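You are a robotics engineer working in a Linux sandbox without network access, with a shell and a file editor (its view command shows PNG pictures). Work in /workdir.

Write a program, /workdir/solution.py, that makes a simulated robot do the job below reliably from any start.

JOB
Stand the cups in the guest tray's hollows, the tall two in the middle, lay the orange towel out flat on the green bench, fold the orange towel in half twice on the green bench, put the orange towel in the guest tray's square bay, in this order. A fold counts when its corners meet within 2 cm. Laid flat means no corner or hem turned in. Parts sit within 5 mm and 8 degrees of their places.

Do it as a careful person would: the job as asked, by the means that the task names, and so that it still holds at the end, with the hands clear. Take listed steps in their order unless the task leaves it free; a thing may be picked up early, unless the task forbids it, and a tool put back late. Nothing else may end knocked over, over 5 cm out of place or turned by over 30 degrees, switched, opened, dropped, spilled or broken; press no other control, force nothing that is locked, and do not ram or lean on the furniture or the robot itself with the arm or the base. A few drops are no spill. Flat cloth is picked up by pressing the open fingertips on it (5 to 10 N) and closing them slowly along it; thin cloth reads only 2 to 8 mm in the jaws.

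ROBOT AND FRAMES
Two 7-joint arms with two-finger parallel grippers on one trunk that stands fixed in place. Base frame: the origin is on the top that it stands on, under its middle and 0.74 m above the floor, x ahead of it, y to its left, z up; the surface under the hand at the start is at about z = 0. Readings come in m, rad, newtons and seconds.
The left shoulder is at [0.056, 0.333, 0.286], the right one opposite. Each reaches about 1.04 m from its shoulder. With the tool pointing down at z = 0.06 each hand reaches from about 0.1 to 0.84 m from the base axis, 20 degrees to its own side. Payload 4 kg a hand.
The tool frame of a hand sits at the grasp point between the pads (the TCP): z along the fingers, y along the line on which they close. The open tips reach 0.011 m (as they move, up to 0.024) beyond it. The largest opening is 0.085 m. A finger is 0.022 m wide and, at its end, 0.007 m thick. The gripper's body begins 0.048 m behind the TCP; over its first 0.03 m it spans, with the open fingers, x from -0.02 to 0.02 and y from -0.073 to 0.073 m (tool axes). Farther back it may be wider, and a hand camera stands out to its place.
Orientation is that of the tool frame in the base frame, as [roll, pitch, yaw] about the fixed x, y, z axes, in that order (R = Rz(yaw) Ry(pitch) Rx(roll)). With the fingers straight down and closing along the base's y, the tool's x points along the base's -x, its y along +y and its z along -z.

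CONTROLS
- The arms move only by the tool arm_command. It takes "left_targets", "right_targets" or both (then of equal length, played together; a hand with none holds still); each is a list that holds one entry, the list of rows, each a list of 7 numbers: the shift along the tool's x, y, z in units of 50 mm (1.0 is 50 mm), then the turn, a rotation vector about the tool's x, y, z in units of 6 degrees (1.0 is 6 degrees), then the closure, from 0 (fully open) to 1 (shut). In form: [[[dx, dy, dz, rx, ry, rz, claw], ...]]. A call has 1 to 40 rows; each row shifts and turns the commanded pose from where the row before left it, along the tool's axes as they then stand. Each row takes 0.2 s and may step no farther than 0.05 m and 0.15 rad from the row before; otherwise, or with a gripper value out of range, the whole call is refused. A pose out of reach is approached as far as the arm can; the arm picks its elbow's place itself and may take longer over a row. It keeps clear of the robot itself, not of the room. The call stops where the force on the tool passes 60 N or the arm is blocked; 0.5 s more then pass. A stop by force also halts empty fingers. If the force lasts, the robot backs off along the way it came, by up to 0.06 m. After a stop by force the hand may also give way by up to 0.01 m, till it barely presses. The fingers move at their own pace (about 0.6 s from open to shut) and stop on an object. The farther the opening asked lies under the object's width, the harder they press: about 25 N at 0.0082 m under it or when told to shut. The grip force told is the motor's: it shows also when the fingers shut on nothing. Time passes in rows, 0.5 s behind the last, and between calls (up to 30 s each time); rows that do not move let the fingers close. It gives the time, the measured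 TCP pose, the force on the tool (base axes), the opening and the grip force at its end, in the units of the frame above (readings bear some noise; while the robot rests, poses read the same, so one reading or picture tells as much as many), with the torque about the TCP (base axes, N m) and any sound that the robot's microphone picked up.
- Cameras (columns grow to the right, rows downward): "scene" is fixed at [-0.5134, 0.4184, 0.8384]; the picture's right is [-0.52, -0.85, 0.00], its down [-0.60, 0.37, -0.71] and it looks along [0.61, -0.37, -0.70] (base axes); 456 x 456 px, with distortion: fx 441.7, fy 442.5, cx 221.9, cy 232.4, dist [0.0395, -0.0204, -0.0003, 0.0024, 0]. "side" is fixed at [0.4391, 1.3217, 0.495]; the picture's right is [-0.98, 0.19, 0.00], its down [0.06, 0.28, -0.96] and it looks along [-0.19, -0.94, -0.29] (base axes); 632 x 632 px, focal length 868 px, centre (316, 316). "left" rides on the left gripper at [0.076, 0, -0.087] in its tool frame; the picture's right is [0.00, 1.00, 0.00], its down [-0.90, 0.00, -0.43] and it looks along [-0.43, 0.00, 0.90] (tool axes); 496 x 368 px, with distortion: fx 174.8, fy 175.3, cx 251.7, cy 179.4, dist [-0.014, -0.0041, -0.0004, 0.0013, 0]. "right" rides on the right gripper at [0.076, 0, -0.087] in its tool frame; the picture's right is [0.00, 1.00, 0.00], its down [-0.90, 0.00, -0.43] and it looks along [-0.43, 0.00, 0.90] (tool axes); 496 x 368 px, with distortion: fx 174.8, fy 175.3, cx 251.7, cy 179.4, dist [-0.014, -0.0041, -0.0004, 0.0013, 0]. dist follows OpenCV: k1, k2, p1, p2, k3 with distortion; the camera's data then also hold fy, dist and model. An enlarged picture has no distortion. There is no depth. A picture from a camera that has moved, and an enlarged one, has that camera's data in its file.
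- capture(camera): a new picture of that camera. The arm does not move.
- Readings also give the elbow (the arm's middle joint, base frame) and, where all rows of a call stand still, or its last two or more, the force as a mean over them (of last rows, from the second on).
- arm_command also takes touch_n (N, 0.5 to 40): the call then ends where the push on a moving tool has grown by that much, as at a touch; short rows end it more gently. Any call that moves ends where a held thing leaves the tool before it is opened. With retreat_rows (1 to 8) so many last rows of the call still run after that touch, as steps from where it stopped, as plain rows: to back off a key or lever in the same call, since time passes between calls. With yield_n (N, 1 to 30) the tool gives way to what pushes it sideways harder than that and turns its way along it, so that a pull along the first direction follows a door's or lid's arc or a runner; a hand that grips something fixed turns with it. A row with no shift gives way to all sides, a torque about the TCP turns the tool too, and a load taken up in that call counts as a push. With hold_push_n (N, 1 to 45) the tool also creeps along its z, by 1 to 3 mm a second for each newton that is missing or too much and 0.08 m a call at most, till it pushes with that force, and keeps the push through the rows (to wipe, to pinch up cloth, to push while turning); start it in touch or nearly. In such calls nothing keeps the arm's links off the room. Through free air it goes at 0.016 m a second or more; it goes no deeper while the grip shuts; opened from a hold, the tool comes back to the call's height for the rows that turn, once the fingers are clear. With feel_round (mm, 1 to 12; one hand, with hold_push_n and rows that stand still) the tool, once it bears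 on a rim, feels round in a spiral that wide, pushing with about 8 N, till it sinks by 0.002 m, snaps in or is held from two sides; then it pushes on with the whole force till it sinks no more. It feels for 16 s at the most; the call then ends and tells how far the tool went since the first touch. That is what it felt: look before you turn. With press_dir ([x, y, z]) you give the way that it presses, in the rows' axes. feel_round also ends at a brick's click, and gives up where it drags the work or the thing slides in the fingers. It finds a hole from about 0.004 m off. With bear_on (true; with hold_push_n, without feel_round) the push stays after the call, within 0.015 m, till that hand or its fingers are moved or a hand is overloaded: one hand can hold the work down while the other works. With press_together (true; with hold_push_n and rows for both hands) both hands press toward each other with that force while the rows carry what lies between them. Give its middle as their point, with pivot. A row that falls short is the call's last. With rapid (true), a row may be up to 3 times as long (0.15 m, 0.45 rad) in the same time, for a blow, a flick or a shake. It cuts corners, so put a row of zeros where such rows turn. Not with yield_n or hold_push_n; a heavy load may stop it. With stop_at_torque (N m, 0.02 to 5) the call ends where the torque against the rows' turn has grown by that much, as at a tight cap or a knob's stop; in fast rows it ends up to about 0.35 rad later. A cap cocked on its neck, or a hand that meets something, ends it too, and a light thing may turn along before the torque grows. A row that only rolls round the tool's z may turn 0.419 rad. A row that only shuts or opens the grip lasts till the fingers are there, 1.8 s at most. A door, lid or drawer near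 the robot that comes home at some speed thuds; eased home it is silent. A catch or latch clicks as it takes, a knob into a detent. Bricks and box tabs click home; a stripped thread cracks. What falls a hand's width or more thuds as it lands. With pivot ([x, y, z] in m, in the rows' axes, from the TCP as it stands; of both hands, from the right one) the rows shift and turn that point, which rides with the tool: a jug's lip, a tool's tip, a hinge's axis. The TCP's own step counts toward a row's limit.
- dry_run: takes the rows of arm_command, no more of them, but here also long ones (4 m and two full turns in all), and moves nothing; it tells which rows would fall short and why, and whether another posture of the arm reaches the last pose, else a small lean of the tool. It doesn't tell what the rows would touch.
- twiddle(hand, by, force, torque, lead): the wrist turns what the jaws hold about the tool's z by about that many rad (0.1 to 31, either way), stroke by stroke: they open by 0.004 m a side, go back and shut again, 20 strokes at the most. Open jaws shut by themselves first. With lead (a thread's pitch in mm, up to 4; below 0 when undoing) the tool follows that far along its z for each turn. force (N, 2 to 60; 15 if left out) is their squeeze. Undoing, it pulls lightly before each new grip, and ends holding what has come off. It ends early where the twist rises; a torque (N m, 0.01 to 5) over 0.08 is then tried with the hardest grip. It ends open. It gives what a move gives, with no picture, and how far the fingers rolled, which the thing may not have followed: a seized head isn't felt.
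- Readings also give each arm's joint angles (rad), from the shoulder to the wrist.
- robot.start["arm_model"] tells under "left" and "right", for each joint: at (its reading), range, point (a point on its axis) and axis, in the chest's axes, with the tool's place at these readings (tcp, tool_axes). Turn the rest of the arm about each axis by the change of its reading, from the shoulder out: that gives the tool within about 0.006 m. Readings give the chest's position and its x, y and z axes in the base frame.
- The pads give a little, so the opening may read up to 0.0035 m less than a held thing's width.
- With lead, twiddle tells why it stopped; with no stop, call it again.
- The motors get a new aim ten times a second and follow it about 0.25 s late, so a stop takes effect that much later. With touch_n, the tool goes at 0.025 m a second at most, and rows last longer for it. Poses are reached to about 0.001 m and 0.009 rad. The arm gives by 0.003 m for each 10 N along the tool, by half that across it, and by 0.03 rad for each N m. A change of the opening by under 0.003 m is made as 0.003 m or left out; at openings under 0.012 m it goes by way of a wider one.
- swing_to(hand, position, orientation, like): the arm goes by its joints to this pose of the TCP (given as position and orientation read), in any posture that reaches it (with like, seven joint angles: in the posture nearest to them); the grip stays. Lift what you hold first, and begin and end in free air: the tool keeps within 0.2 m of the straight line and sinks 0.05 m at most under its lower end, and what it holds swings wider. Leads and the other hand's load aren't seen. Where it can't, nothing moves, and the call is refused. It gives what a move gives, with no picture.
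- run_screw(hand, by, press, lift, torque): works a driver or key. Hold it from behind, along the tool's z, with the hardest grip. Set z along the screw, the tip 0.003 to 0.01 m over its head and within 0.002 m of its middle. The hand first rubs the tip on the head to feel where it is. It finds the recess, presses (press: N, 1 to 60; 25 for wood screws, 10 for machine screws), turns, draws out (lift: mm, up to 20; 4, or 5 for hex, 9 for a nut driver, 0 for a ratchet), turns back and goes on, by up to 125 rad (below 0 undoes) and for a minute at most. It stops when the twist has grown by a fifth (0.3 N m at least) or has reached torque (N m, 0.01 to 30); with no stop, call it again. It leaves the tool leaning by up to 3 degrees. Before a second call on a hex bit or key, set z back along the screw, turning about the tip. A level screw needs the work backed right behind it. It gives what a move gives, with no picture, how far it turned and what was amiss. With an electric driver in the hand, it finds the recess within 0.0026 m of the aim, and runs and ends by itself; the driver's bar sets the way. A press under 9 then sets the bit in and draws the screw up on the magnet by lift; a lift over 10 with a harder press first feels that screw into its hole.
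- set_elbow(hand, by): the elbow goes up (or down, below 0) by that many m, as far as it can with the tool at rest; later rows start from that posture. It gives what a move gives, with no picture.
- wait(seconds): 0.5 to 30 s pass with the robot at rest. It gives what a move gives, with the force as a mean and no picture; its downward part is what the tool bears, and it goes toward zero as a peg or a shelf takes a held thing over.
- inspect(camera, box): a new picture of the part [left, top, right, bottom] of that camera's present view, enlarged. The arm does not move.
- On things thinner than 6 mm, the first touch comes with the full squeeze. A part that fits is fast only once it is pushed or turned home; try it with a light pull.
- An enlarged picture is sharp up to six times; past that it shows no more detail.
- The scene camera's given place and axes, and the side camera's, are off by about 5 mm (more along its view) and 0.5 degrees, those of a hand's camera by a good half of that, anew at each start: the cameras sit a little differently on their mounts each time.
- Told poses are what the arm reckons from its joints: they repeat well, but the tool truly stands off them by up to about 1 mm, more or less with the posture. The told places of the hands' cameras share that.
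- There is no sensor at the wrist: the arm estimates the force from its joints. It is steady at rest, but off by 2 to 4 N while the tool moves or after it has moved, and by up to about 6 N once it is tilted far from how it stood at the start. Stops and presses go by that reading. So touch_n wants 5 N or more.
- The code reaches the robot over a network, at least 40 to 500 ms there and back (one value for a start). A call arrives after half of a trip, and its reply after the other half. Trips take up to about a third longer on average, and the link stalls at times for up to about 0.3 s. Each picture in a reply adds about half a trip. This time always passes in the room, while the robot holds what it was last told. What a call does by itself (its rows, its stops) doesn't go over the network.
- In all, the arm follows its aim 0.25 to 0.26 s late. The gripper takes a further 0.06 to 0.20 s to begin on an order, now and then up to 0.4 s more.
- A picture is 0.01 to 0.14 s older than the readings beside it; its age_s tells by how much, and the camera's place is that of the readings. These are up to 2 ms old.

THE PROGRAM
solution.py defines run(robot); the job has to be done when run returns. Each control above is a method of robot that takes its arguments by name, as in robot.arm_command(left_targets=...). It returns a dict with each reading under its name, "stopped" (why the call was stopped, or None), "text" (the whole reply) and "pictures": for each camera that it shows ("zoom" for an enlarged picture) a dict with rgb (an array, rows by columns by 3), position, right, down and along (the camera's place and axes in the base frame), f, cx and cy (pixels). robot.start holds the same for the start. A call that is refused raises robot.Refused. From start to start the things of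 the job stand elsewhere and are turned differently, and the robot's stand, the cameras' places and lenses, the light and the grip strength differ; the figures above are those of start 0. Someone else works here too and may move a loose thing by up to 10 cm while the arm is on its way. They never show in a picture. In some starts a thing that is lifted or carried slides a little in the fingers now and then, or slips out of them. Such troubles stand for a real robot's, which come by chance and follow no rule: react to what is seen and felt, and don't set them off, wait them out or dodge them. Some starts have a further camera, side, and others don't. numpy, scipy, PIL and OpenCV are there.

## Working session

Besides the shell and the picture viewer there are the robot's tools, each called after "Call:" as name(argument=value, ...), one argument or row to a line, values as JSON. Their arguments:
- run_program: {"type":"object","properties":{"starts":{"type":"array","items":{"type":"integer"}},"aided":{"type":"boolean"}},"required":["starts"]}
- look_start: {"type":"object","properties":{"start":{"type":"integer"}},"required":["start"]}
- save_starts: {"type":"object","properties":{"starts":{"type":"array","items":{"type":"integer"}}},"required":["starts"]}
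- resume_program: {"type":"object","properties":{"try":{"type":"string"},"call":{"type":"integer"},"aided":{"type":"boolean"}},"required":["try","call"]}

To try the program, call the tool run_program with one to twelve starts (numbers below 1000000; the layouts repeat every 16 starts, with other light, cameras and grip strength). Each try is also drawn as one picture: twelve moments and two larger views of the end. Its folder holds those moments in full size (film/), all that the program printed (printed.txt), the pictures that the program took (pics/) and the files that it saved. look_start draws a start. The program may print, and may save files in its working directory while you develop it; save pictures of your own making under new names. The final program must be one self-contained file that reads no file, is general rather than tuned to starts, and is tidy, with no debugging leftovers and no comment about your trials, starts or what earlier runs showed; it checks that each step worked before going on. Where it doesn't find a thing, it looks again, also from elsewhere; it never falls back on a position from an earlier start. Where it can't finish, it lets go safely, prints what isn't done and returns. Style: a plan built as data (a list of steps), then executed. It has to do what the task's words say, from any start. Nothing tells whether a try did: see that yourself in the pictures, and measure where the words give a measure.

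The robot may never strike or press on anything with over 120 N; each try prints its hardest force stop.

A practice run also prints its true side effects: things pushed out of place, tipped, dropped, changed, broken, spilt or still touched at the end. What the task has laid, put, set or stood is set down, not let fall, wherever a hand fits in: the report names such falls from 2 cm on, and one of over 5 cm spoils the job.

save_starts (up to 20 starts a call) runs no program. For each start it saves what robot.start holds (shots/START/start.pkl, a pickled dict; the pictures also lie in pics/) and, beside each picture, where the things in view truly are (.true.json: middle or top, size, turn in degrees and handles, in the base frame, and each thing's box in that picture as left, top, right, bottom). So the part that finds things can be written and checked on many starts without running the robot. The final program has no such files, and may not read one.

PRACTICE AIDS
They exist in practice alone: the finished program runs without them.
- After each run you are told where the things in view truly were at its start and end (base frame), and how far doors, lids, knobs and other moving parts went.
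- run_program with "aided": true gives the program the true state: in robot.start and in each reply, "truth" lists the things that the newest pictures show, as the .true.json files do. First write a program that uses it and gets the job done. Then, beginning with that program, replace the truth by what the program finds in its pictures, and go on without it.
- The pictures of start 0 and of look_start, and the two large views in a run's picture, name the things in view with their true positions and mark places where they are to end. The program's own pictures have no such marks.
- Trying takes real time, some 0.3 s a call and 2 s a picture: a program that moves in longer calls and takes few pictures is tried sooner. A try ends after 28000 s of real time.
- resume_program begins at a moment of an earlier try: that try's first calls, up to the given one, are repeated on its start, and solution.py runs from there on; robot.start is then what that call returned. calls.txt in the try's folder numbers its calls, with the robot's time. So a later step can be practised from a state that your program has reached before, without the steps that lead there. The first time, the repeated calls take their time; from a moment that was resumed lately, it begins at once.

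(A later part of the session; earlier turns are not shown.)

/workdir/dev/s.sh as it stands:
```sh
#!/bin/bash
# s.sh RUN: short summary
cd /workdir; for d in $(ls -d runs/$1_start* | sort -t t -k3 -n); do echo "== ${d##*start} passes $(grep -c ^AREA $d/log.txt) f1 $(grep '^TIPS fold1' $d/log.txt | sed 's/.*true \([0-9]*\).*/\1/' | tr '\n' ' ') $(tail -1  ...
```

Call:
run_program(
  starts=[256,257,258,259,261,262,263,264,265,266,267,268],
  aided=true,
)

```text
start 256: the program ran to its end; ended at 480 s after 198 calls; force stops 0; side effects: none; picture: runs/072_start256/film.png
truly, at the start (base frame, m): low tasting cup middle [0.213, 0.237, 0.014], turned -147.0 degrees; tall aroma cup middle [0.025, 0.18, 0.025], turned -79.0 degrees; tall aroma cup middle [0.1, 0.132, 0.025], turned 3.0 degrees; low tasting cup middle [0.183, 0.085, 0.014], turned -44.0 degrees; orange towel middle [0.408, -0.195, 0.019], its own corners [[0.423, -0.109, 0.002], [0.378, -0.175, 0.001], [0.329, -0.248, 0.001], [0.531, -0.184, 0.01]], 24% lying open; green bench top [0.345, -0.195, 0.0], turned -90.0 degrees; guest tray's square bay top [0.452, 0.23, 0.006], turned -90.0 degrees; guest tray middle [0.42, 0.23, 0.009], turned -90.0 degrees; red tape gun middle [0.253, 0.552, 0.029], turned 5.0 degrees
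truly, at the end (base frame, m): low tasting cup middle [0.325, 0.318, 0.024], turned -147.0 degrees; tall aroma cup middle [0.325, 0.203, 0.035], turned -49.0 degrees; tall aroma cup middle [0.325, 0.258, 0.035], turned 3.0 degrees; low tasting cup middle [0.325, 0.142, 0.024], turned -45.0 degrees; orange towel middle [0.453, 0.229, 0.01], its own corners [[0.516, 0.163, 0.021], [0.52, 0.169, 0.007], [0.521, 0.169, 0.009], [0.516, 0.161, 0.012]], 26% lying open; green bench top [0.345, -0.195, 0.0], turned -90.0 degrees; guest tray's square bay top [0.452, 0.23, 0.006], turned -90.0 degrees; guest tray middle [0.42, 0.23, 0.009], turned -90.0 degrees; folded teal t-shirt middle [0.33, -0.61, 0.031], turned -89.0 degrees; folded teal t-shirt middle [0.34, -0.606, 0.01], turned -91.0 degrees; teal t-shirt middle [0.629, -0.624, 0.032], its own corners (two of the hem, then the upper outer ends) [[0.611, -0.685, 0.007], [0.606, -0.625, 0.006], [0.609, -0.542, 0.006], [0.662, -0.693, 0.006]], the middle of its top edge [0.649, -0.57, 0.011], 22% lying open; bamboo basket middle [0.62, -0.63, 0.03], turned -90.0 degrees; red tape gun middle [0.253, 0.552, 0.029], turned 5.0 degrees
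done

start 257: the program ran to its end; ended at 496 s after 189 calls; force stops 0; side effects: none; picture: runs/072_start257/film.png
truly, at the start (base frame, m): low tasting cup middle [0.133, 0.248, 0.014], turned -149.0 degrees; tall aroma cup middle [0.181, -0.034, 0.025], turned 55.0 degrees; tall aroma cup middle [0.242, 0.065, 0.025], turned -85.0 degrees; low tasting cup middle [0.092, 0.129, 0.014], turned 173.0 degrees; orange towel middle [0.336, -0.192, 0.019], its own corners [[0.345, -0.106, 0.002], [0.309, -0.172, 0.001], [0.254, -0.239, 0.002], [0.456, -0.179, 0.016]], 23% lying open; green bench top [0.345, -0.195, 0.0], turned -90.0 degrees; guest tray's square bay top [0.452, 0.23, 0.006], turned -90.0 degrees; guest tray middle [0.42, 0.23, 0.009], turned -90.0 degrees; red tape gun middle [0.254, 0.552, 0.029], turned 5.0 degrees
truly, at the end (base frame, m): low tasting cup middle [0.327, 0.319, 0.024], turned -149.0 degrees; tall aroma cup middle [0.327, 0.203, 0.035], turned 55.0 degrees; tall aroma cup middle [0.326, 0.257, 0.035], turned -86.0 degrees; low tasting cup middle [0.328, 0.141, 0.024], turned 174.0 degrees; orange towel middle [0.455, 0.227, 0.01], its own corners [[0.518, 0.16, 0.019], [0.518, 0.167, 0.007], [0.525, 0.165, 0.009], [0.52, 0.16, 0.009]], 26% lying open; green bench top [0.345, -0.195, 0.0], turned -90.0 degrees; guest tray's square bay top [0.452, 0.23, 0.006], turned -90.0 degrees; guest tray middle [0.42, 0.23, 0.009], turned -90.0 degrees; folded teal t-shirt middle [0.33, -0.61, 0.031], turned -89.0 degrees; folded teal t-shirt middle [0.34, -0.606, 0.01], turned -91.0 degrees; teal t-shirt middle [0.629, -0.624, 0.032], its own corners (two of the hem, then the upper outer ends) [[0.611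, -0.685, 0.007], [0.605, -0.625, 0.006], [0.609, -0.542, 0.006], [0.662, -0.693, 0.006]], the middle of its top edge [0.649, -0.57, 0.011], 22% lying open; bamboo basket middle [0.62, -0.63, 0.03], turned -90.0 degrees; red tape gun middle [0.254, 0.552, 0.029], turned 5.0 degrees
truly, parts that move: brown carton right top flap turns from 90 (shut) to 0 (open) degrees: -0 at the start, -0 to -0 on the way, -0 at the end; brown carton back top flap turns from 90 (shut) to 0 (open) degrees: 0 at the start, 0 to 0 on the way, 0 at the end; brown carton right wall turns from 90 (shut) to 0 (open) degrees: 2 at the start, 2 to 2 on the way, 2 at the end; brown carton back wall turns from 90 (shut) to 0 (open) degrees: 178 at the start, 178 to 178 on the way, 178 at the end; brown carton right bottom flap turns from 90 (shut) to 0 (open) degrees: -0 at the start, -0 to -0 on the way, -0 at the end; brown carton back bottom flap turns from 90 (shut) to 0 (open) degrees: 0 at the start, 0 to 0 on the way, 0 at the end
done

start 258: the program ran to its end; ended at 425 s after 181 calls; force stops 0; side effects: none; picture: runs/072_start258/film.png
truly, at the start (base frame, m): low tasting cup middle [0.198, 0.125, 0.014], turned -149.0 degrees; tall aroma cup middle [0.091, 0.174, 0.025], turned 32.0 degrees; tall aroma cup middle [0.287, 0.072, 0.025], turned 93.0 degrees; low tasting cup middle [0.204, 0.282, 0.014], turned 76.0 degrees; orange towel middle [0.385, -0.156, 0.018], its own corners [[0.338, -0.055, 0.001], [0.353, -0.145, 0.001], [0.357, -0.294, 0.002], [0.469, -0.095, 0.021]], 23% lying open; green bench top [0.345, -0.195, 0.0], turned -90.0 degrees; guest tray's square bay top [0.452, 0.23, 0.006], turned -90.0 degrees; guest tray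 middle [0.42, 0.23, 0.009], turned -90.0 degrees; red tape gun middle [0.254, 0.552, 0.029], turned 5.0 degrees; leaflet middle [0.604, 0.775, 0.133], turned -90.0 degrees
truly, at the end (base frame, m): low tasting cup middle [0.326, 0.142, 0.024], turned -149.0 degrees; tall aroma cup middle [0.326, 0.203, 0.035], turned 31.0 degrees; tall aroma cup middle [0.326, 0.256, 0.035], turned 93.0 degrees; low tasting cup middle [0.326, 0.317, 0.024], turned 77.0 degrees; orange towel middle [0.453, 0.228, 0.01], its own corners [[0.515, 0.162, 0.018], [0.52, 0.168, 0.007], [0.52, 0.166, 0.008], [0.515, 0.16, 0.009]], 26% lying open; green bench top [0.345, -0.195, 0.0], turned -90.0 degrees; guest tray's square bay top [0.452, 0.23, 0.006], turned -90.0 degrees; guest tray middle [0.42, 0.23, 0.009], turned -90.0 degrees; folded teal t-shirt middle [0.33, -0.61, 0.031], turned -89.0 degrees; folded teal t-shirt middle [0.34, -0.606, 0.01], turned -91.0 degrees; teal t-shirt middle [0.629, -0.624, 0.032], its own corners (two of the hem, then the upper outer ends) [[0.611, -0.685, 0.007], [0.605, -0.625, 0.006], [0.609, -0.542, 0.006], [0.662, -0.693, 0.006]], the middle of its top edge [0.649, -0.57, 0.011], 22% lying open; bamboo basket middle [0.62, -0.63, 0.03], turned -90.0 degrees; red tape gun middle [0.254, 0.552, 0.029], turned 5.0 degrees
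truly, parts that move: brown carton back wall turns from 90 (shut) to 0 (open) degrees: 178 at the start, 178 to 178 on the way, 178 at the end; brown carton back bottom flap turns from 90 (shut) to 0 (open) degrees: 0 at the start, 0 to 0 on the way, 0 at the end
done

start 259: the program ran to its end; ended at 1157 s after 437 calls; force stops 0; side effects: none; picture: runs/072_start259/film.png
truly, at the start (base frame, m): low tasting cup middle [0.157, 0.306, 0.014], turned 104.0 degrees; tall aroma cup middle [0.23, 0.165, 0.025], turned 24.0 degrees; tall aroma cup middle [0.235, 0.059, 0.025], turned -28.0 degrees; low tasting cup middle [0.072, 0.091, 0.014], turned -93.0 degrees; orange towel middle [0.428, -0.257, 0.017], its own corners [[0.43, -0.169, 0.003], [0.401, -0.239, 0.001], [0.343, -0.33, 0.004], [0.536, -0.221, 0.013]], 25% lying open; green bench top [0.345, -0.195, 0.0], turned -90.0 degrees; guest tray's square bay top [0.452, 0.23, 0.006], turned -90.0 degrees; guest tray middle [0.42, 0.23, 0.009], turned -90.0 degrees
truly, at the end (base frame, m): low tasting cup middle [0.327, 0.318, 0.024], turned 105.0 degrees; tall aroma cup middle [0.326, 0.257, 0.035], turned 23.0 degrees; tall aroma cup middle [0.326, 0.203, 0.035], turned -28.0 degrees; low tasting cup middle [0.327, 0.142, 0.024], turned -93.0 degrees; orange towel middle [0.449, 0.23, 0.011], its own corners [[0.395, 0.159, 0.009], [0.398, 0.161, 0.007], [0.373, 0.177, 0.015], [0.378, 0.163, 0.007]], 27% lying open; green bench top [0.345, -0.195, 0.0], turned -90.0 degrees; guest tray's square bay top [0.452, 0.23, 0.006], turned -90.0 degrees; guest tray middle [0.42, 0.23, 0.009], turned -90.0 degrees; folded teal t-shirt middle [0.33, -0.61, 0.031], turned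 -89.0 degrees; folded teal t-shirt middle [0.34, -0.606, 0.01], turned -91.0 degrees; teal t-shirt middle [0.629, -0.624, 0.032], its own corners (two of the hem, then the upper outer ends) [[0.611, -0.685, 0.007], [0.605, -0.625, 0.006], [0.609, -0.542, 0.006], [0.662, -0.693, 0.006]], the middle of its top edge [0.649, -0.57, 0.011], 22% lying open; bamboo basket middle [0.62, -0.63, 0.03], turned -90.0 degrees; red tape gun middle [0.254, 0.552, 0.029], turned 5.0 degrees
truly, parts that move: brown carton right wall turns from 90 (shut) to 0 (open) degrees: 2 at the start, 2 to 2 on the way, 2 at the end; brown carton right top flap turns from 90 (shut) to 0 (open) degrees: -0 at the start, -0 to -0 on the way, -0 at the end; brown carton back top flap turns from 90 (shut) to 0 (open) degrees: 0 at the start, 0 to 0 on the way, 0 at the end; brown carton back wall turns from 90 (shut) to 0 (open) degrees: 178 at the start, 178 to 178 on the way, 178 at the end; brown carton right bottom flap turns from 90 (shut) to 0 (open) degrees: -0 at the start, -0 to -0 on the way, -0 at the end; brown carton back bottom flap turns from 90 (shut) to 0 (open) degrees: 0 at the start, 0 to 0 on the way, 0 at the end
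could not bring its corners together in the bay; starting over with the towel
not done: bring the first fold's corners together

start 261: the program ran to its end; ended at 588 s after 230 calls; force stops 0; side effects: none; picture: runs/072_start261/film.png
truly, at the start (base frame, m): low tasting cup middle [0.167, 0.231, 0.014], turned -67.0 degrees; tall aroma cup middle [0.241, 0.295, 0.025], turned -156.0 degrees; tall aroma cup middle [0.087, 0.063, 0.025], turned 104.0 degrees; low tasting cup middle [0.18, 0.015, 0.014], turned -177.0 degrees; orange towel middle [0.436, -0.2, 0.017], its own corners [[0.408, -0.12, 0.002], [0.406, -0.193, 0.001], [0.377, -0.263, 0.002], [0.547, -0.145, 0.017]], 24% lying open; green bench top [0.345, -0.195, 0.0], turned -90.0 degrees; guest tray's square bay top [0.452, 0.23, 0.006], turned -90.0 degrees; guest tray middle [0.42, 0.23, 0.009], turned -90.0 degrees; red tape gun middle [0.253, 0.552, 0.029], turned 5.0 degrees
truly, at the end (base frame, m): low tasting cup middle [0.326, 0.318, 0.024], turned -66.0 degrees; tall aroma cup middle [0.326, 0.256, 0.035], turned -136.0 degrees; tall aroma cup middle [0.326, 0.203, 0.035], turned 104.0 degrees; low tasting cup middle [0.326, 0.141, 0.024], turned -177.0 degrees; orange towel middle [0.453, 0.229, 0.01], its own corners [[0.516, 0.172, 0.019], [0.519, 0.161, 0.007], [0.524, 0.161, 0.009], [0.507, 0.162, 0.012]], 27% lying open; green bench top [0.345, -0.195, 0.0], turned -90.0 degrees; guest tray's square bay top [0.452, 0.23, 0.006], turned -90.0 degrees; guest tray middle [0.42, 0.23, 0.009], turned -90.0 degrees; folded teal t-shirt middle [0.33, -0.61, 0.031], turned -89.0 degrees; folded teal t-shirt middle [0.34, -0.606, 0.01], turned -91.0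 degrees; teal t-shirt middle [0.629, -0.624, 0.032], its own corners (two of the hem, then the upper outer ends) [[0.611, -0.685, 0.007], [0.606, -0.625, 0.006], [0.609, -0.542, 0.006], [0.662, -0.693, 0.006]], the middle of its top edge [0.649, -0.57, 0.011], 22% lying open; bamboo basket middle [0.62, -0.63, 0.03], turned -90.0 degrees; red tape gun middle [0.253, 0.552, 0.029], turned 5.0 degrees
truly, parts that move: brown carton right wall turns from 90 (shut) to 0 (open) degrees: 2 at the start, 2 to 2 on the way, 2 at the end; brown carton right bottom flap turns from 90 (shut) to 0 (open) degrees: -0 at the start, -0 to -0 on the way, -0 at the end; brown carton right top flap turns from 90 (shut) to 0 (open) degrees: -0 at the start, -0 to -0 on the way, -0 at the end; brown carton back top flap turns from 90 (shut) to 0 (open) degrees: 0 at the start, 0 to 0 on the way, 0 at the end; brown carton back wall turns from 90 (shut) to 0 (open) degrees: 178 at the start, 178 to 178 on the way, 178 at the end; brown carton back bottom flap turns from 90 (shut) to 0 (open) degrees: 0 at the start, 0 to 0 on the way, 0 at the end
stand the cups in the tray: the cup is no longer at its place
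done

start 262: the program ran to its end; ended at 498 s after 215 calls; force stops 0; side effects: none; picture: runs/072_start262/film.png
truly, at the start (base frame, m): low tasting cup middle [0.107, -0.014, 0.014], turned 161.0 degrees; tall aroma cup middle [0.186, 0.227, 0.025], turned 178.0 degrees; tall aroma cup middle [0.198, 0.129, 0.025], turned 159.0 degrees; low tasting cup middle [0.073, 0.232, 0.014], turned -43.0 degrees; orange towel middle [0.369, -0.172, 0.018], its own corners [[0.337, -0.09, 0.007], [0.342, -0.167, 0.001], [0.315, -0.268, 0.002], [0.453, -0.103, 0.011]], 24% lying open; green bench top [0.295, -0.195, 0.0], turned -90.0 degrees; guest tray's square bay top [0.402, 0.23, 0.006], turned -90.0 degrees; guest tray middle [0.37, 0.23, 0.009], turned -90.0 degrees; red tape gun middle [0.204, 0.552, 0.029], turned 5.0 degrees
truly, at the end (base frame, m): low tasting cup middle [0.277, 0.318, 0.024], turned 161.0 degrees; tall aroma cup middle [0.277, 0.256, 0.035], turned 168.0 degrees; tall aroma cup middle [0.276, 0.203, 0.035], turned 158.0 degrees; low tasting cup middle [0.277, 0.142, 0.024], turned -13.0 degrees; orange towel middle [0.402, 0.228, 0.01], its own corners [[0.473, 0.17, 0.02], [0.462, 0.164, 0.007], [0.466, 0.161, 0.008], [0.464, 0.159, 0.012]], 26% lying open; green bench top [0.295, -0.195, 0.0], turned -90.0 degrees; guest tray's square bay top [0.402, 0.23, 0.006], turned -90.0 degrees; guest tray middle [0.37, 0.23, 0.009], turned -90.0 degrees; folded teal t-shirt middle [0.28, -0.61, 0.031], turned -89.0 degrees; folded teal t-shirt middle [0.29, -0.606, 0.01], turned -91.0 degrees; teal t-shirt middle [0.579, -0.624, 0.032], its own corners (two of the hem, then the upper outer ends) [[0.561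, -0.685, 0.007], [0.555, -0.625, 0.006], [0.559, -0.542, 0.006], [0.612, -0.693, 0.006]], the middle of its top edge [0.599, -0.57, 0.011], 22% lying open; bamboo basket middle [0.57, -0.63, 0.03], turned -90.0 degrees; red tape gun middle [0.204, 0.552, 0.029], turned 5.0 degrees
truly, parts that move: brown carton right top flap turns from 90 (shut) to 0 (open) degrees: -0 at the start, -0 to -0 on the way, -0 at the end; brown carton back top flap turns from 90 (shut) to 0 (open) degrees: 0 at the start, 0 to 0 on the way, 0 at the end; brown carton right wall turns from 90 (shut) to 0 (open) degrees: 2 at the start, 2 to 2 on the way, 2 at the end; brown carton back wall turns from 90 (shut) to 0 (open) degrees: 178 at the start, 178 to 178 on the way, 178 at the end
done

start 263: the program ran to its end; ended at 561 s after 206 calls; force stops 0; side effects: none; picture: runs/072_start263/film.png
truly, at the start (base frame, m): low tasting cup middle [0.118, 0.148, 0.014], turned 64.0 degrees; tall aroma cup middle [0.139, 0.065, 0.025], turned -74.0 degrees; tall aroma cup middle [0.193, 0.358, 0.025], turned 88.0 degrees; low tasting cup middle [0.233, 0.195, 0.014], turned 130.0 degrees; orange towel middle [0.408, -0.29, 0.015], its own corners [[0.433, -0.204, 0.003], [0.386, -0.268, 0.001], [0.307, -0.343, 0.002], [0.514, -0.266, 0.001]], 25% lying open; green bench top [0.345, -0.195, 0.0], turned -90.0 degrees; guest tray's square bay top [0.452, 0.23, 0.006], turned -90.0 degrees; guest tray middle [0.42, 0.23, 0.009], turned -90.0 degrees; red tape gun middle [0.253, 0.552, 0.029], turned 5.0 degrees
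truly, at the end (base frame, m): low tasting cup middle [0.326, 0.142, 0.024], turned 63.0 degrees; tall aroma cup middle [0.326, 0.203, 0.035], turned -74.0 degrees; tall aroma cup middle [0.326, 0.257, 0.035], turned 88.0 degrees; low tasting cup middle [0.327, 0.318, 0.024], turned 130.0 degrees; orange towel middle [0.45, 0.229, 0.011], its own corners [[0.378, 0.166, 0.021], [0.379, 0.162, 0.016], [0.393, 0.163, 0.008], [0.397, 0.164, 0.007]], 27% lying open; green bench top [0.345, -0.195, 0.0], turned -90.0 degrees; guest tray's square bay top [0.452, 0.23, 0.006], turned -90.0 degrees; guest tray middle [0.42, 0.23, 0.009], turned -90.0 degrees; folded teal t-shirt middle [0.33, -0.61, 0.031], turned -89.0 degrees; folded teal t-shirt middle [0.34, -0.606, 0.01], turned -91.0 degrees; teal t-shirt middle [0.629, -0.624, 0.032], its own corners (two of the hem, then the upper outer ends) [[0.611, -0.685, 0.007], [0.606, -0.625, 0.006], [0.609, -0.542, 0.006], [0.662, -0.693, 0.006]], the middle of its top edge [0.649, -0.57, 0.011], 22% lying open; bamboo basket middle [0.62, -0.63, 0.03], turned -90.0 degrees; red tape gun middle [0.253, 0.552, 0.029], turned 5.0 degrees
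truly, parts that move: brown carton right wall turns from 90 (shut) to 0 (open) degrees: 2 at the start, 2 to 2 on the way, 2 at the end; brown carton right bottom flap turns from 90 (shut) to 0 (open) degrees: -0 at the start, -0 to -0 on the way, -0 at the end; brown carton right top flap turns from 90 (shut) to 0 (open) degrees: -0 at the start, -0 to -0 on the way, -0 at the end; brown carton back top flap turns from 90 (shut) to 0 (open) degrees: 0 at the start, 0 to 0 on the way, 0 at the end; brown carton back wall turns from 90 (shut) to 0 (open) degrees: 178 at the start, 178 to 178 on the way, 178 at the end; brown carton back bottom flap turns from 90 (shut) to 0 (open) degrees: 0 at the start, 0 to 0 on the way, 0 at the end
done

start 264: the program ran to its end; ended at 452 s after 176 calls; force stops 0; side effects: none; picture: runs/072_start264/film.png
truly, at the start (base frame, m): low tasting cup middle [0.143, 0.087, 0.014], turned -16.0 degrees; tall aroma cup middle [0.12, 0.219, 0.025], turned -80.0 degrees; tall aroma cup middle [0.179, -0.005, 0.025], turned 155.0 degrees; low tasting cup middle [0.161, 0.307, 0.014], turned 129.0 degrees; orange towel middle [0.356, -0.185, 0.018], its own corners [[0.305, -0.062, 0.001], [0.328, -0.16, 0.001], [0.296, -0.224, 0.001], [0.478, -0.173, 0.006]], 25% lying open; green bench top [0.345, -0.195, 0.0], turned -90.0 degrees; guest tray's square bay top [0.452, 0.23, 0.006], turned -90.0 degrees; guest tray middle [0.42, 0.23, 0.009], turned -90.0 degrees; red tape gun middle [0.254, 0.552, 0.029], turned 5.0 degrees
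truly, at the end (base frame, m): low tasting cup middle [0.325, 0.143, 0.024], turned -18.0 degrees; tall aroma cup middle [0.325, 0.258, 0.035], turned -80.0 degrees; tall aroma cup middle [0.326, 0.202, 0.035], turned 155.0 degrees; low tasting cup middle [0.327, 0.318, 0.024], turned 129.0 degrees; orange towel middle [0.455, 0.228, 0.01], its own corners [[0.518, 0.164, 0.016], [0.521, 0.168, 0.007], [0.527, 0.171, 0.01], [0.516, 0.159, 0.008]], 26% lying open; green bench top [0.345, -0.195, 0.0], turned -90.0 degrees; guest tray's square bay top [0.452, 0.23, 0.006], turned -90.0 degrees; guest tray middle [0.42, 0.23, 0.009], turned -90.0 degrees; folded teal t-shirt middle [0.33, -0.61, 0.031], turned -89.0 degrees; folded teal t-shirt middle [0.34, -0.606, 0.01], turned -91.0 degrees; teal t-shirt middle [0.629, -0.624, 0.032], its own corners (two of the hem, then the upper outer ends) [[0.611, -0.685, 0.007], [0.605, -0.625, 0.006], [0.609, -0.542, 0.006], [0.662, -0.693, 0.006]], the middle of its top edge [0.649, -0.57, 0.011], 22% lying open; bamboo basket middle [0.62, -0.63, 0.03], turned -90.0 degrees; red tape gun middle [0.254, 0.552, 0.029], turned 5.0 degrees
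truly, parts that move: brown carton right wall turns from 90 (shut) to 0 (open) degrees: 2 at the start, 2 to 2 on the way, 2 at the end; brown carton right top flap turns from 90 (shut) to 0 (open) degrees: -0 at the start, -0 to -0 on the way, -0 at the end; brown carton back top flap turns from 90 (shut) to 0 (open) degrees: 0 at the start, 0 to 0 on the way, 0 at the end; brown carton back wall turns from 90 (shut) to 0 (open) degrees: 178 at the start, 178 to 178 on the way, 178 at the end; brown carton right bottom flap turns from 90 (shut) to 0 (open) degrees: -0 at the start, -0 to -0 on the way, -0 at the end; brown carton back bottom flap turns from 90 (shut) to 0 (open) degrees: 0 at the start, 0 to 0 on the way, 0 at the end
done

start 265: the program ran to its end; ended at 442 s after 178 calls; force stops 0; side effects: none; picture: runs/072_start265/film.png
truly, at the start (base frame, m): low tasting cup middle [0.191, 0.261, 0.014], turned -74.0 degrees; tall aroma cup middle [-0.001, 0.462, 0.025], turned 96.0 degrees; tall aroma cup middle [0.106, 0.231, 0.025], turned -10.0 degrees; low tasting cup middle [0.167, 0.39, 0.014], turned 50.0 degrees; orange towel middle [0.414, -0.021, 0.017], its own corners [[0.418, 0.065, 0.002], [0.388, -0.004, 0.001], [0.333, -0.101, 0.004], [0.522, 0.005, 0.018]], 23% lying open; green bench top [0.295, -0.045, 0.0], turned -90.0 degrees; guest tray's square bay top [0.402, 0.38, 0.006], turned -90.0 degrees; guest tray middle [0.37, 0.38, 0.009], turned -90.0 degrees; red tape gun middle [0.203, 0.702, 0.029], turned 5.0 degrees
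truly, at the end (base frame, m): low tasting cup middle [0.277, 0.291, 0.024], turned -74.0 degrees; tall aroma cup middle [0.274, 0.407, 0.035], turned 36.0 degrees; tall aroma cup middle [0.276, 0.352, 0.035], turned 110.0 degrees; low tasting cup middle [0.275, 0.467, 0.024], turned 49.0 degrees; orange towel middle [0.403, 0.376, 0.01], its own corners [[0.471, 0.315, 0.015], [0.469, 0.319, 0.007], [0.472, 0.317, 0.008], [0.472, 0.314, 0.01]], 26% lying open; green bench top [0.295, -0.045, 0.0], turned -90.0 degrees; guest tray's square bay top [0.402, 0.38, 0.006], turned -90.0 degrees; guest tray middle [0.37, 0.38, 0.009], turned -90.0 degrees; folded teal t-shirt middle [0.28, -0.46, 0.031], turned -89.0 degrees; folded teal t-shirt middle [0.29, -0.456, 0.01], turned -91.0 degrees; teal t-shirt middle [0.579, -0.474, 0.032], its own corners (two of the hem, then the upper outer ends) [[0.561, -0.535, 0.007], [0.555, -0.475, 0.006], [0.559, -0.392, 0.006], [0.612, -0.543, 0.006]], the middle of its top edge [0.599, -0.42, 0.011], 22% lying open; bamboo basket middle [0.57, -0.48, 0.03], turned -90.0 degrees; red tape gun middle [0.203, 0.702, 0.029], turned 5.0 degrees
done

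start 266: the program ran to its end; ended at 408 s after 172 calls; force stops 0; side effects: none; picture: runs/072_start266/film.png
truly, at the start (base frame, m): low tasting cup middle [0.24, 0.305, 0.014], turned 94.0 degrees; tall aroma cup middle [0.233, 0.245, 0.025], turned -179.0 degrees; tall aroma cup middle [0.215, 0.121, 0.025], turned -152.0 degrees; low tasting cup middle [0.048, 0.151, 0.014], turned 37.0 degrees; orange towel middle [0.375, -0.149, 0.015], its own corners [[0.401, -0.065, 0.002], [0.353, -0.127, 0.001], [0.272, -0.215, 0.001], [0.48, -0.139, 0.002]], 24% lying open; green bench top [0.345, -0.195, 0.0], turned -90.0 degrees; guest tray's square bay top [0.452, 0.23, 0.006], turned -90.0 degrees; guest tray middle [0.42, 0.23, 0.009], turned -90.0 degrees; red tape gun middle [0.254, 0.552, 0.029], turned 5.0 degrees; leaflet middle [0.604, 0.775, 0.133], turned -90.0 degrees
truly, at the end (base frame, m): low tasting cup middle [0.325, 0.318, 0.024], turned 94.0 degrees; tall aroma cup middle [0.326, 0.258, 0.035], turned 171.0 degrees; tall aroma cup middle [0.326, 0.203, 0.035], turned -152.0 degrees; low tasting cup middle [0.328, 0.14, 0.024], turned 41.0 degrees; orange towel middle [0.452, 0.227, 0.01], its own corners [[0.517, 0.163, 0.014], [0.519, 0.17, 0.007], [0.522, 0.166, 0.008], [0.519, 0.162, 0.011]], 26% lying open; green bench top [0.345, -0.195, 0.0], turned -90.0 degrees; guest tray's square bay top [0.452, 0.23, 0.006], turned -90.0 degrees; guest tray middle [0.42, 0.23, 0.009], turned -90.0 degrees; folded teal t-shirt middle [0.33, -0.61, 0.031], turned -89.0 degrees; folded teal t-shirt middle [0.34, -0.606, 0.01], turned -91.0 degrees; teal t-shirt middle [0.629, -0.624, 0.032], its own corners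 (two of the hem, then the upper outer ends) [[0.611, -0.685, 0.007], [0.605, -0.625, 0.006], [0.609, -0.542, 0.006], [0.662, -0.693, 0.006]], the middle of its top edge [0.649, -0.57, 0.011], 22% lying open; bamboo basket middle [0.62, -0.63, 0.03], turned -90.0 degrees; red tape gun middle [0.254, 0.552, 0.029], turned 5.0 degrees
truly, parts that move: brown carton back top flap turns from 90 (shut) to 0 (open) degrees: 0 at the start, 0 to 0 on the way, 0 at the end; brown carton back wall turns from 90 (shut) to 0 (open) degrees: 178 at the start, 178 to 178 on the way, 178 at the end; brown carton right bottom flap turns from 90 (shut) to 0 (open) degrees: -0 at the start, -0 to -0 on the way, -0 at the end; brown carton back bottom flap turns from 90 (shut) to 0 (open) degrees: 0 at the start, 0 to 0 on the way, 0 at the end
done

start 267: the program ran to its end; ended at 780 s after 275 calls; force stops 0; side effects: none; picture: runs/072_start267/film.png
truly, at the start (base frame, m): low tasting cup middle [0.223, 0.268, 0.014], turned 44.0 degrees; tall aroma cup middle [0.183, 0.14, 0.025], turned 34.0 degrees; tall aroma cup middle [0.124, 0.246, 0.025], turned -144.0 degrees; low tasting cup middle [0.176, 0.352, 0.014], turned 161.0 degrees; orange towel middle [0.395, -0.206, 0.016], its own corners [[0.389, -0.121, 0.002], [0.363, -0.194, 0.001], [0.32, -0.302, 0.004], [0.495, -0.159, 0.002]], 25% lying open; green bench top [0.345, -0.145, 0.0], turned -90.0 degrees; guest tray's square bay top [0.452, 0.28, 0.006], turned -90.0 degrees; guest tray middle [0.42, 0.28, 0.009], turned -90.0 degrees; red tape gun middle [0.254, 0.602, 0.029], turned 5.0 degrees
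truly, at the end (base frame, m): low tasting cup middle [0.328, 0.191, 0.024], turned 43.0 degrees; tall aroma cup middle [0.326, 0.252, 0.035], turned 34.0 degrees; tall aroma cup middle [0.326, 0.308, 0.035], turned -144.0 degrees; low tasting cup middle [0.326, 0.367, 0.024], turned 161.0 degrees; orange towel middle [0.449, 0.283, 0.011], its own corners [[0.385, 0.238, 0.007], [0.384, 0.24, 0.009], [0.384, 0.202, 0.007], [0.384, 0.206, 0.017]], 29% lying open; green bench top [0.345, -0.145, 0.0], turned -90.0 degrees; guest tray's square bay top [0.452, 0.28, 0.006], turned -90.0 degrees; guest tray middle [0.42, 0.28, 0.009], turned -90.0 degrees; folded teal t-shirt middle [0.33, -0.56, 0.031], turned -89.0 degrees; folded teal t-shirt middle [0.34, -0.556, 0.01], turned -91.0 degrees; teal t-shirt middle [0.629, -0.574, 0.032], its own corners (two of the hem, then the upper outer ends) [[0.611, -0.635, 0.007], [0.605, -0.575, 0.006], [0.609, -0.492, 0.006], [0.662, -0.643, 0.006]], the middle of its top edge [0.649, -0.52, 0.011], 22% lying open; bamboo basket middle [0.62, -0.58, 0.03], turned -90.0 degrees; red tape gun middle [0.254, 0.602, 0.029], turned 5.0 degrees
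stand the cups in the tray: the cup is not in the fingers
could not fold the towel in half again; starting over with the towel
done

start 268: the program ran to its end; ended at 544 s after 209 calls; force stops 0; side effects: none; picture: runs/072_start268/film.png
truly, at the start (base frame, m): low tasting cup middle [0.135, 0.227, 0.014], turned -33.0 degrees; tall aroma cup middle [0.118, 0.045, 0.025], turned -142.0 degrees; tall aroma cup middle [0.281, 0.07, 0.025], turned -12.0 degrees; low tasting cup middle [0.179, 0.119, 0.014], turned -94.0 degrees; orange towel middle [0.443, -0.153, 0.02], its own corners [[0.441, -0.059, 0.002], [0.41, -0.131, 0.001], [0.374, -0.215, 0.001], [0.563, -0.137, 0.011]], 23% lying open; green bench top [0.345, -0.195, 0.0], turned -90.0 degrees; guest tray's square bay top [0.452, 0.23, 0.006], turned -90.0 degrees; guest tray middle [0.42, 0.23, 0.009], turned -90.0 degrees
truly, at the end (base frame, m): low tasting cup middle [0.325, 0.316, 0.024], turned -34.0 degrees; tall aroma cup middle [0.325, 0.202, 0.035], turned -131.0 degrees; tall aroma cup middle [0.325, 0.256, 0.035], turned -12.0 degrees; low tasting cup middle [0.325, 0.139, 0.024], turned -95.0 degrees; orange towel middle [0.455, 0.23, 0.01], its own corners [[0.52, 0.165, 0.014], [0.517, 0.169, 0.007], [0.52, 0.169, 0.009], [0.521, 0.162, 0.009]], 26% lying open; green bench top [0.345, -0.195, 0.0], turned -90.0 degrees; guest tray's square bay top [0.452, 0.23, 0.006], turned -90.0 degrees; guest tray middle [0.42, 0.23, 0.009], turned -90.0 degrees; folded teal t-shirt middle [0.33, -0.61, 0.031], turned -89.0 degrees; folded teal t-shirt middle [0.34, -0.606, 0.01], turned -91.0 degrees; teal t-shirt middle [0.629, -0.624, 0.032], its own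 corners (two of the hem, then the upper outer ends) [[0.611, -0.685, 0.007], [0.606, -0.625, 0.006], [0.609, -0.542, 0.006], [0.662, -0.693, 0.006]], the middle of its top edge [0.649, -0.57, 0.011], 22% lying open; bamboo basket middle [0.62, -0.63, 0.03], turned -90.0 degrees; red tape gun middle [0.253, 0.552, 0.029], turned 5.0 degrees
truly, parts that move: brown carton right top flap turns from 90 (shut) to 0 (open) degrees: -0 at the start, -0 to -0 on the way, -0 at the end; brown carton back top flap turns from 90 (shut) to 0 (open) degrees: 0 at the start, 0 to 0 on the way, 0 at the end; brown carton right wall turns from 90 (shut) to 0 (open) degrees: 2 at the start, 2 to 2 on the way, 2 at the end; brown carton back wall turns from 90 (shut) to 0 (open) degrees: 178 at the start, 178 to 178 on the way, 178 at the end; brown carton right bottom flap turns from 90 (shut) to 0 (open) degrees: -0 at the start, -0 to -0 on the way, -0 at the end; brown carton back bottom flap turns from 90 (shut) to 0 (open) degrees: 0 at the start, 0 to 0 on the way, 0 at the end
done
```

```bash
cd /workdir; dev/s.sh 072; for d in runs/072_start*; do echo ${d##*start} $(grep -E "^(AREA|HELD|HANGOUT|DONE lay|RESTART)" $d/log.txt | awk '/^DONE lay/{printf " FLAT"; f=1} /^RESTART/{printf " | ";f=0} !f&&/^AREA/{printf " A%.0f",$2*1000} !f&&/^HELD/{gsub(/0\.00/,"");printf " %s%s",$2,$3} /^HANG/{printf " hang"}'); done
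```

```text
== 256 passes 4 f1 4 15  done
HELD [0.0027]; 
   fold2 4 est 19 true 18/11 [[7,1,1],[7,1,3],[1,7,8],[-1,8,16]]  VAR comb; 
   fold2 4 est 17 true 16/9 [[6,1,1],[6,0,2],[0,7,6],[1,8,15]]  HELD [0.0036]; BAY [-3,5] [-1,3] 2; VAR slide; BAY [-1,1] [1,-1] 0; 
   bay 4 est 16 true 16/9 [[9,5,1],[9,4,3],[1,9,6],[3,9,15]]  
== 257 passes 3 f1 11 9  done
HELD [0.0029]; 
   fold2 4 est 19 true 16/12 [[7,9,1],[4,1,4],[-1,7,4],[-1,11,14]]  VAR comb; 
   fold2 4 est 15 true 15/12 [[6,9,1],[3,1,3],[-2,6,4],[-2,11,13]]  HELD [0.0061]; BAY [-1,9] [-1,5] 2; VAR slide; BAY [1,0] [1,-4] 1; 
   bay 4 est 16 true 14/9 [[5,10,1],[3,3,3],[-2,8,3],[-2,10,13]]  
== 258 passes 4 f1 1 14  done
HELD [0.0027]; 
   fold2 4 est 15 true 16/8 [[8,-3,1],[7,-3,2],[2,3,3],[2,3,14]]  HELD [0.0041]; BAY [-4,2] [-1,0] 1; VAR slide; BAY [-2,1] [1,-1] 0; 
   bay 4 est 13 true 13/9 [[9,1,1],[7,1,2],[1,6,3],[3,6,12]]  
== 259 passes 12 f1 6 5 6 20 5 20  not done: bring the first fold's corners together
HELD [0.0063]; 
   fold2 4 est 12 true 11/7 [[1,4,1],[2,0,4],[1,3,7],[7,6,10]]  HELD [0.0019]; HELD [0.0019]; HELD [0.0019]; HELD [0.0022]; BAY [3,-7] [2,-7] 6; VAR slide; BAY [0,1] [0,0] 1; 
   bay 4 est 43 true 42/42 [[2,23,1],[3,22,4],[2,25,7],[38,3,7]]  VAR comb; BAY [-1,1] [-2,0] 1; 
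   bay 4 est 42 true 42/42 [[3,24,1],[4,22,4],[38,3,6],[2,26,7]]  VAR comb; BAY [-2,2] [-2,1] 1; 
   bay 4 est 42 true 42/42 [[3,23,1],[4,21,4],[38,3,6],[2,24,7]]  VAR comb; BAY [-3,4] [-4,3] 1; 
   bay 4 est 41 true 41/41 [[3,23,1],[4,22,4],[37,3,6],[2,25,7]]  
   RESTART bring its corners together in the bay  
   HANGOUT  HELD [0.0019]; HELD [0.0022,0.003]; HELD [0.0022,0.0022]; HELD [0.0033,0.0015]; HELD [0.0019,0.0019]; HELD [0.0022,0.0019]; HELD [0.0019,0.0011]; HELD [0.0022,0.0019]; HELD [0.0022,0.0019]; VAR comb; HELD [0.0041]; VAR pleat; 
   fold2 4 est 14 true 25/22 [[4,0,1],[3,21,1],[0,19,2],[11,1,13]]  HELD [0.0041]; BAY [9,6] [5,5] -1; VAR slide; BAY [0,1] [-3,0] -1; 
   bay 4 est 17 true 31/30 [[1,6,1],[-1,26,1],[-3,23,3],[15,1,9]]  
== 261 passes 4 f1 6 12  done

   TROUBLE stand the cups in the tray the cup is no longer at its place  HELD [0.0029]; 
   fold2 4 est 15 true 14/10 [[0,1,1],[2,-3,2],[-3,6,3],[3,4,14]]  HELD [0.0019]; HELD [0.0024]; BAY [-1,-3] [-1,-3] 4; VAR slide; BAY [-1,-1] [0,-2] 0; 
   bay 4 est 31 true 31/31 [[2,7,1],[4,3,4],[2,18,6],[29,3,12]]  VAR draw 0.025 0.016 0.022 -0.003; BAY [-2,-4] [0,-3] 0; 
   bay 4 est 20 true 20/19 [[0,4,1],[1,0,3],[0,16,6],[14,3,11]]  VAR draw 0.014 0.016 0.022 -0.003; BAY [-2,-6] [0,-5] 0; 
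   bay 4 est 17 true 17/17 [[-1,4,1],[1,-1,3],[0,16,5],[9,6,13]]  VAR slide; BAY [-1,-2] [1,-1] -2; 
== 262 passes 3 f1 6 6  done
HELD [0.0029]; 
   fold2 4 est 12 true 11/5 [[2,3,1],[0,1,4],[1,3,8],[2,5,12]]  HELD [0.0041]; BAY [6,11] [6,7] 7; VAR slide; BAY [0,1] [0,-3] -1; 
   bay 4 est 23 true 24/24 [[3,17,1],[1,15,3],[20,3,8],[-1,16,9]]  VAR comb; BAY [-1,2] [0,-1] -1; 
   bay 4 est 22 true 22/22 [[4,16,1],[2,14,3],[0,15,9],[19,4,9]]  VAR comb; BAY [-1,2] [-1,-1] 0; 
   bay 4 est 22 true 22/22 [[3,17,1],[1,14,3],[-1,16,9],[18,4,10]]  VAR draw 0.016 0.016 0.022 -0.003; BAY [-1,1] [0,-3] 0; 
   bay 4 est 19 true 18/14 [[5,15,1],[2,11,2],[0,13,6],[11,4,14]]  
== 263 passes 5 f1 5 5  done
HELD [0.0043]; VAR pleat; 
   fold2 4 est 5 true 23/19 [[1,21,1],[1,15,2],[-1,2,8],[4,2,14]]  VAR comb; 
   fold2 4 est 7 true 24/20 [[1,22,1],[1,16,2],[-1,3,9],[4,2,14]]  HELD [0.0036]; BAY [5,2] [1,1] -5; VAR slide; BAY [1,1] [-2,-1] -2; 
   bay 4 est 8 true 24/19 [[-1,20,1],[-2,16,2],[-3,2,10],[1,1,15]]  
== 264 passes 3 f1 8 7  done
HELD [0.003]; 
   fold2 4 est 17 true 17/16 [[6,5,1],[-3,11,2],[9,-1,5],[3,10,12]]  HELD [0.0041]; BAY [1,4] [4,2] 4; VAR slide; BAY [1,0] [3,-2] 0; 
   bay 4 est 16 true 16/16 [[8,6,1],[-1,11,2],[11,0,4],[4,9,10]]  
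== 265 passes 3 f1 5 7  done
HELD [0.0029]; 
   fold2 4 est 9 true 11/4 [[5,1,1],[3,-2,2],[1,-1,5],[1,1,11]]  HELD [0.004]; BAY [-1,-1] [1,-3] 3; 
   bay 4 est 8 true 9/6 [[6,5,1],[4,3,2],[1,3,4],[2,4,9]]  
== 266 passes 3 f1 5 4  done
HELD [0.0027]; 
   fold2 4 est 12 true 12/10 [[9,2,1],[6,0,2],[1,4,5],[0,7,8]]  HELD [0.0041]; BAY [-2,-1] [0,-4] 2; 
   bay 4 est 7 true 10/8 [[6,4,1],[2,1,2],[-2,4,5],[-1,6,8]]  
== 267 passes 5 f1 5 8 14 2  done

   TROUBLE stand the cups in the tray the cup is not in the fingers  HELD [0.0108]; 
   RESTART fold the towel in half again  
   HANGOUT  HELD [0.0024]; HELD [0.0024,0.0024]; HELD [0.0031]; 
   fold2 4 est 0 true 38/38 [[28,6,1],[35,2,2],[-3,1,3],[8,3,4]]  VAR comb; 
   fold2 4 est 10 true 38/38 [[28,6,1],[-3,1,2],[35,3,2],[6,3,3]]  HELD [0.0043]; BAY [-3,-1] [-5,3] -7; VAR slide; BAY [0,0] [-3,4] -1; 
   bay 4 est 10 true 37/37 [[0,2,1],[35,3,1],[37,3,3],[6,6,8]]  VAR comb; BAY [-3,-3] [-5,0] -3; 
   bay 4 est 0 true 38/38 [[-2,2,1],[34,4,1],[36,3,2],[2,3,11]]  VAR slide; BAY [0,0] [-3,3] 0; 
== 268 passes 4 f1 5 5  done
HELD [0.0033]; 
   fold2 4 est 9 true 16/16 [[6,-3,1],[17,-1,1],[16,-4,3],[2,3,5]]  VAR comb; 
   fold2 4 est 9 true 16/15 [[4,-3,1],[15,0,1],[14,-3,3],[0,3,6]]  HELD [0.0059]; BAY [-1,7] [2,7] 0; VAR slide; BAY [0,0] [3,1] -1; 
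   bay 4 est 6 true 9/8 [[7,4,1],[0,0,3],[7,1,3],[3,1,8]]  VAR comb; BAY [1,0] [4,1] -1; 
   bay 4 est 6 true 9/8 [[7,5,1],[1,1,3],[8,2,3],[4,2,8]]  
256 A18 [27,0.0] A21 [36,2] A57 [24,27] A75 FLAT
257 A17 [32,29] A53 [23,2] A73 FLAT
258 A16 [27,0.0] A18 [27,19] A61 [24,24] A75 FLAT
259 A18 [37,19] A59 [19,22] A76 FLAT | hang [19] A33 [22,3] A37 [22,22] A38 [33,15] A39 [19,19] A47 [22,19] A70 [19,11] A68 [22,19] A70 [22,19] A74 FLAT
261 A18 [29,0.0] A20 [48,24] A54 [24,24] A75 FLAT
262 A17 [31,24] A59 [24,24] A75 FLAT
263 A19 [36,0.0] A21 [24,24] A44 [24,24] A61 [24,24] A75 FLAT
264 A19 [22,19] A63 [22,22] A75 FLAT
265 A16 [35,24] A58 [24,24] A75 FLAT
266 A17 [35,19] A56 [24,24] A74 FLAT
267 A18 [31,24] A57 [24,24] A75 FLAT | hang [24] A48 [24,24] A74 FLAT
268 A17 [26,0.0] A20 [79,2] A58 [23,23] A74 FLAT
```

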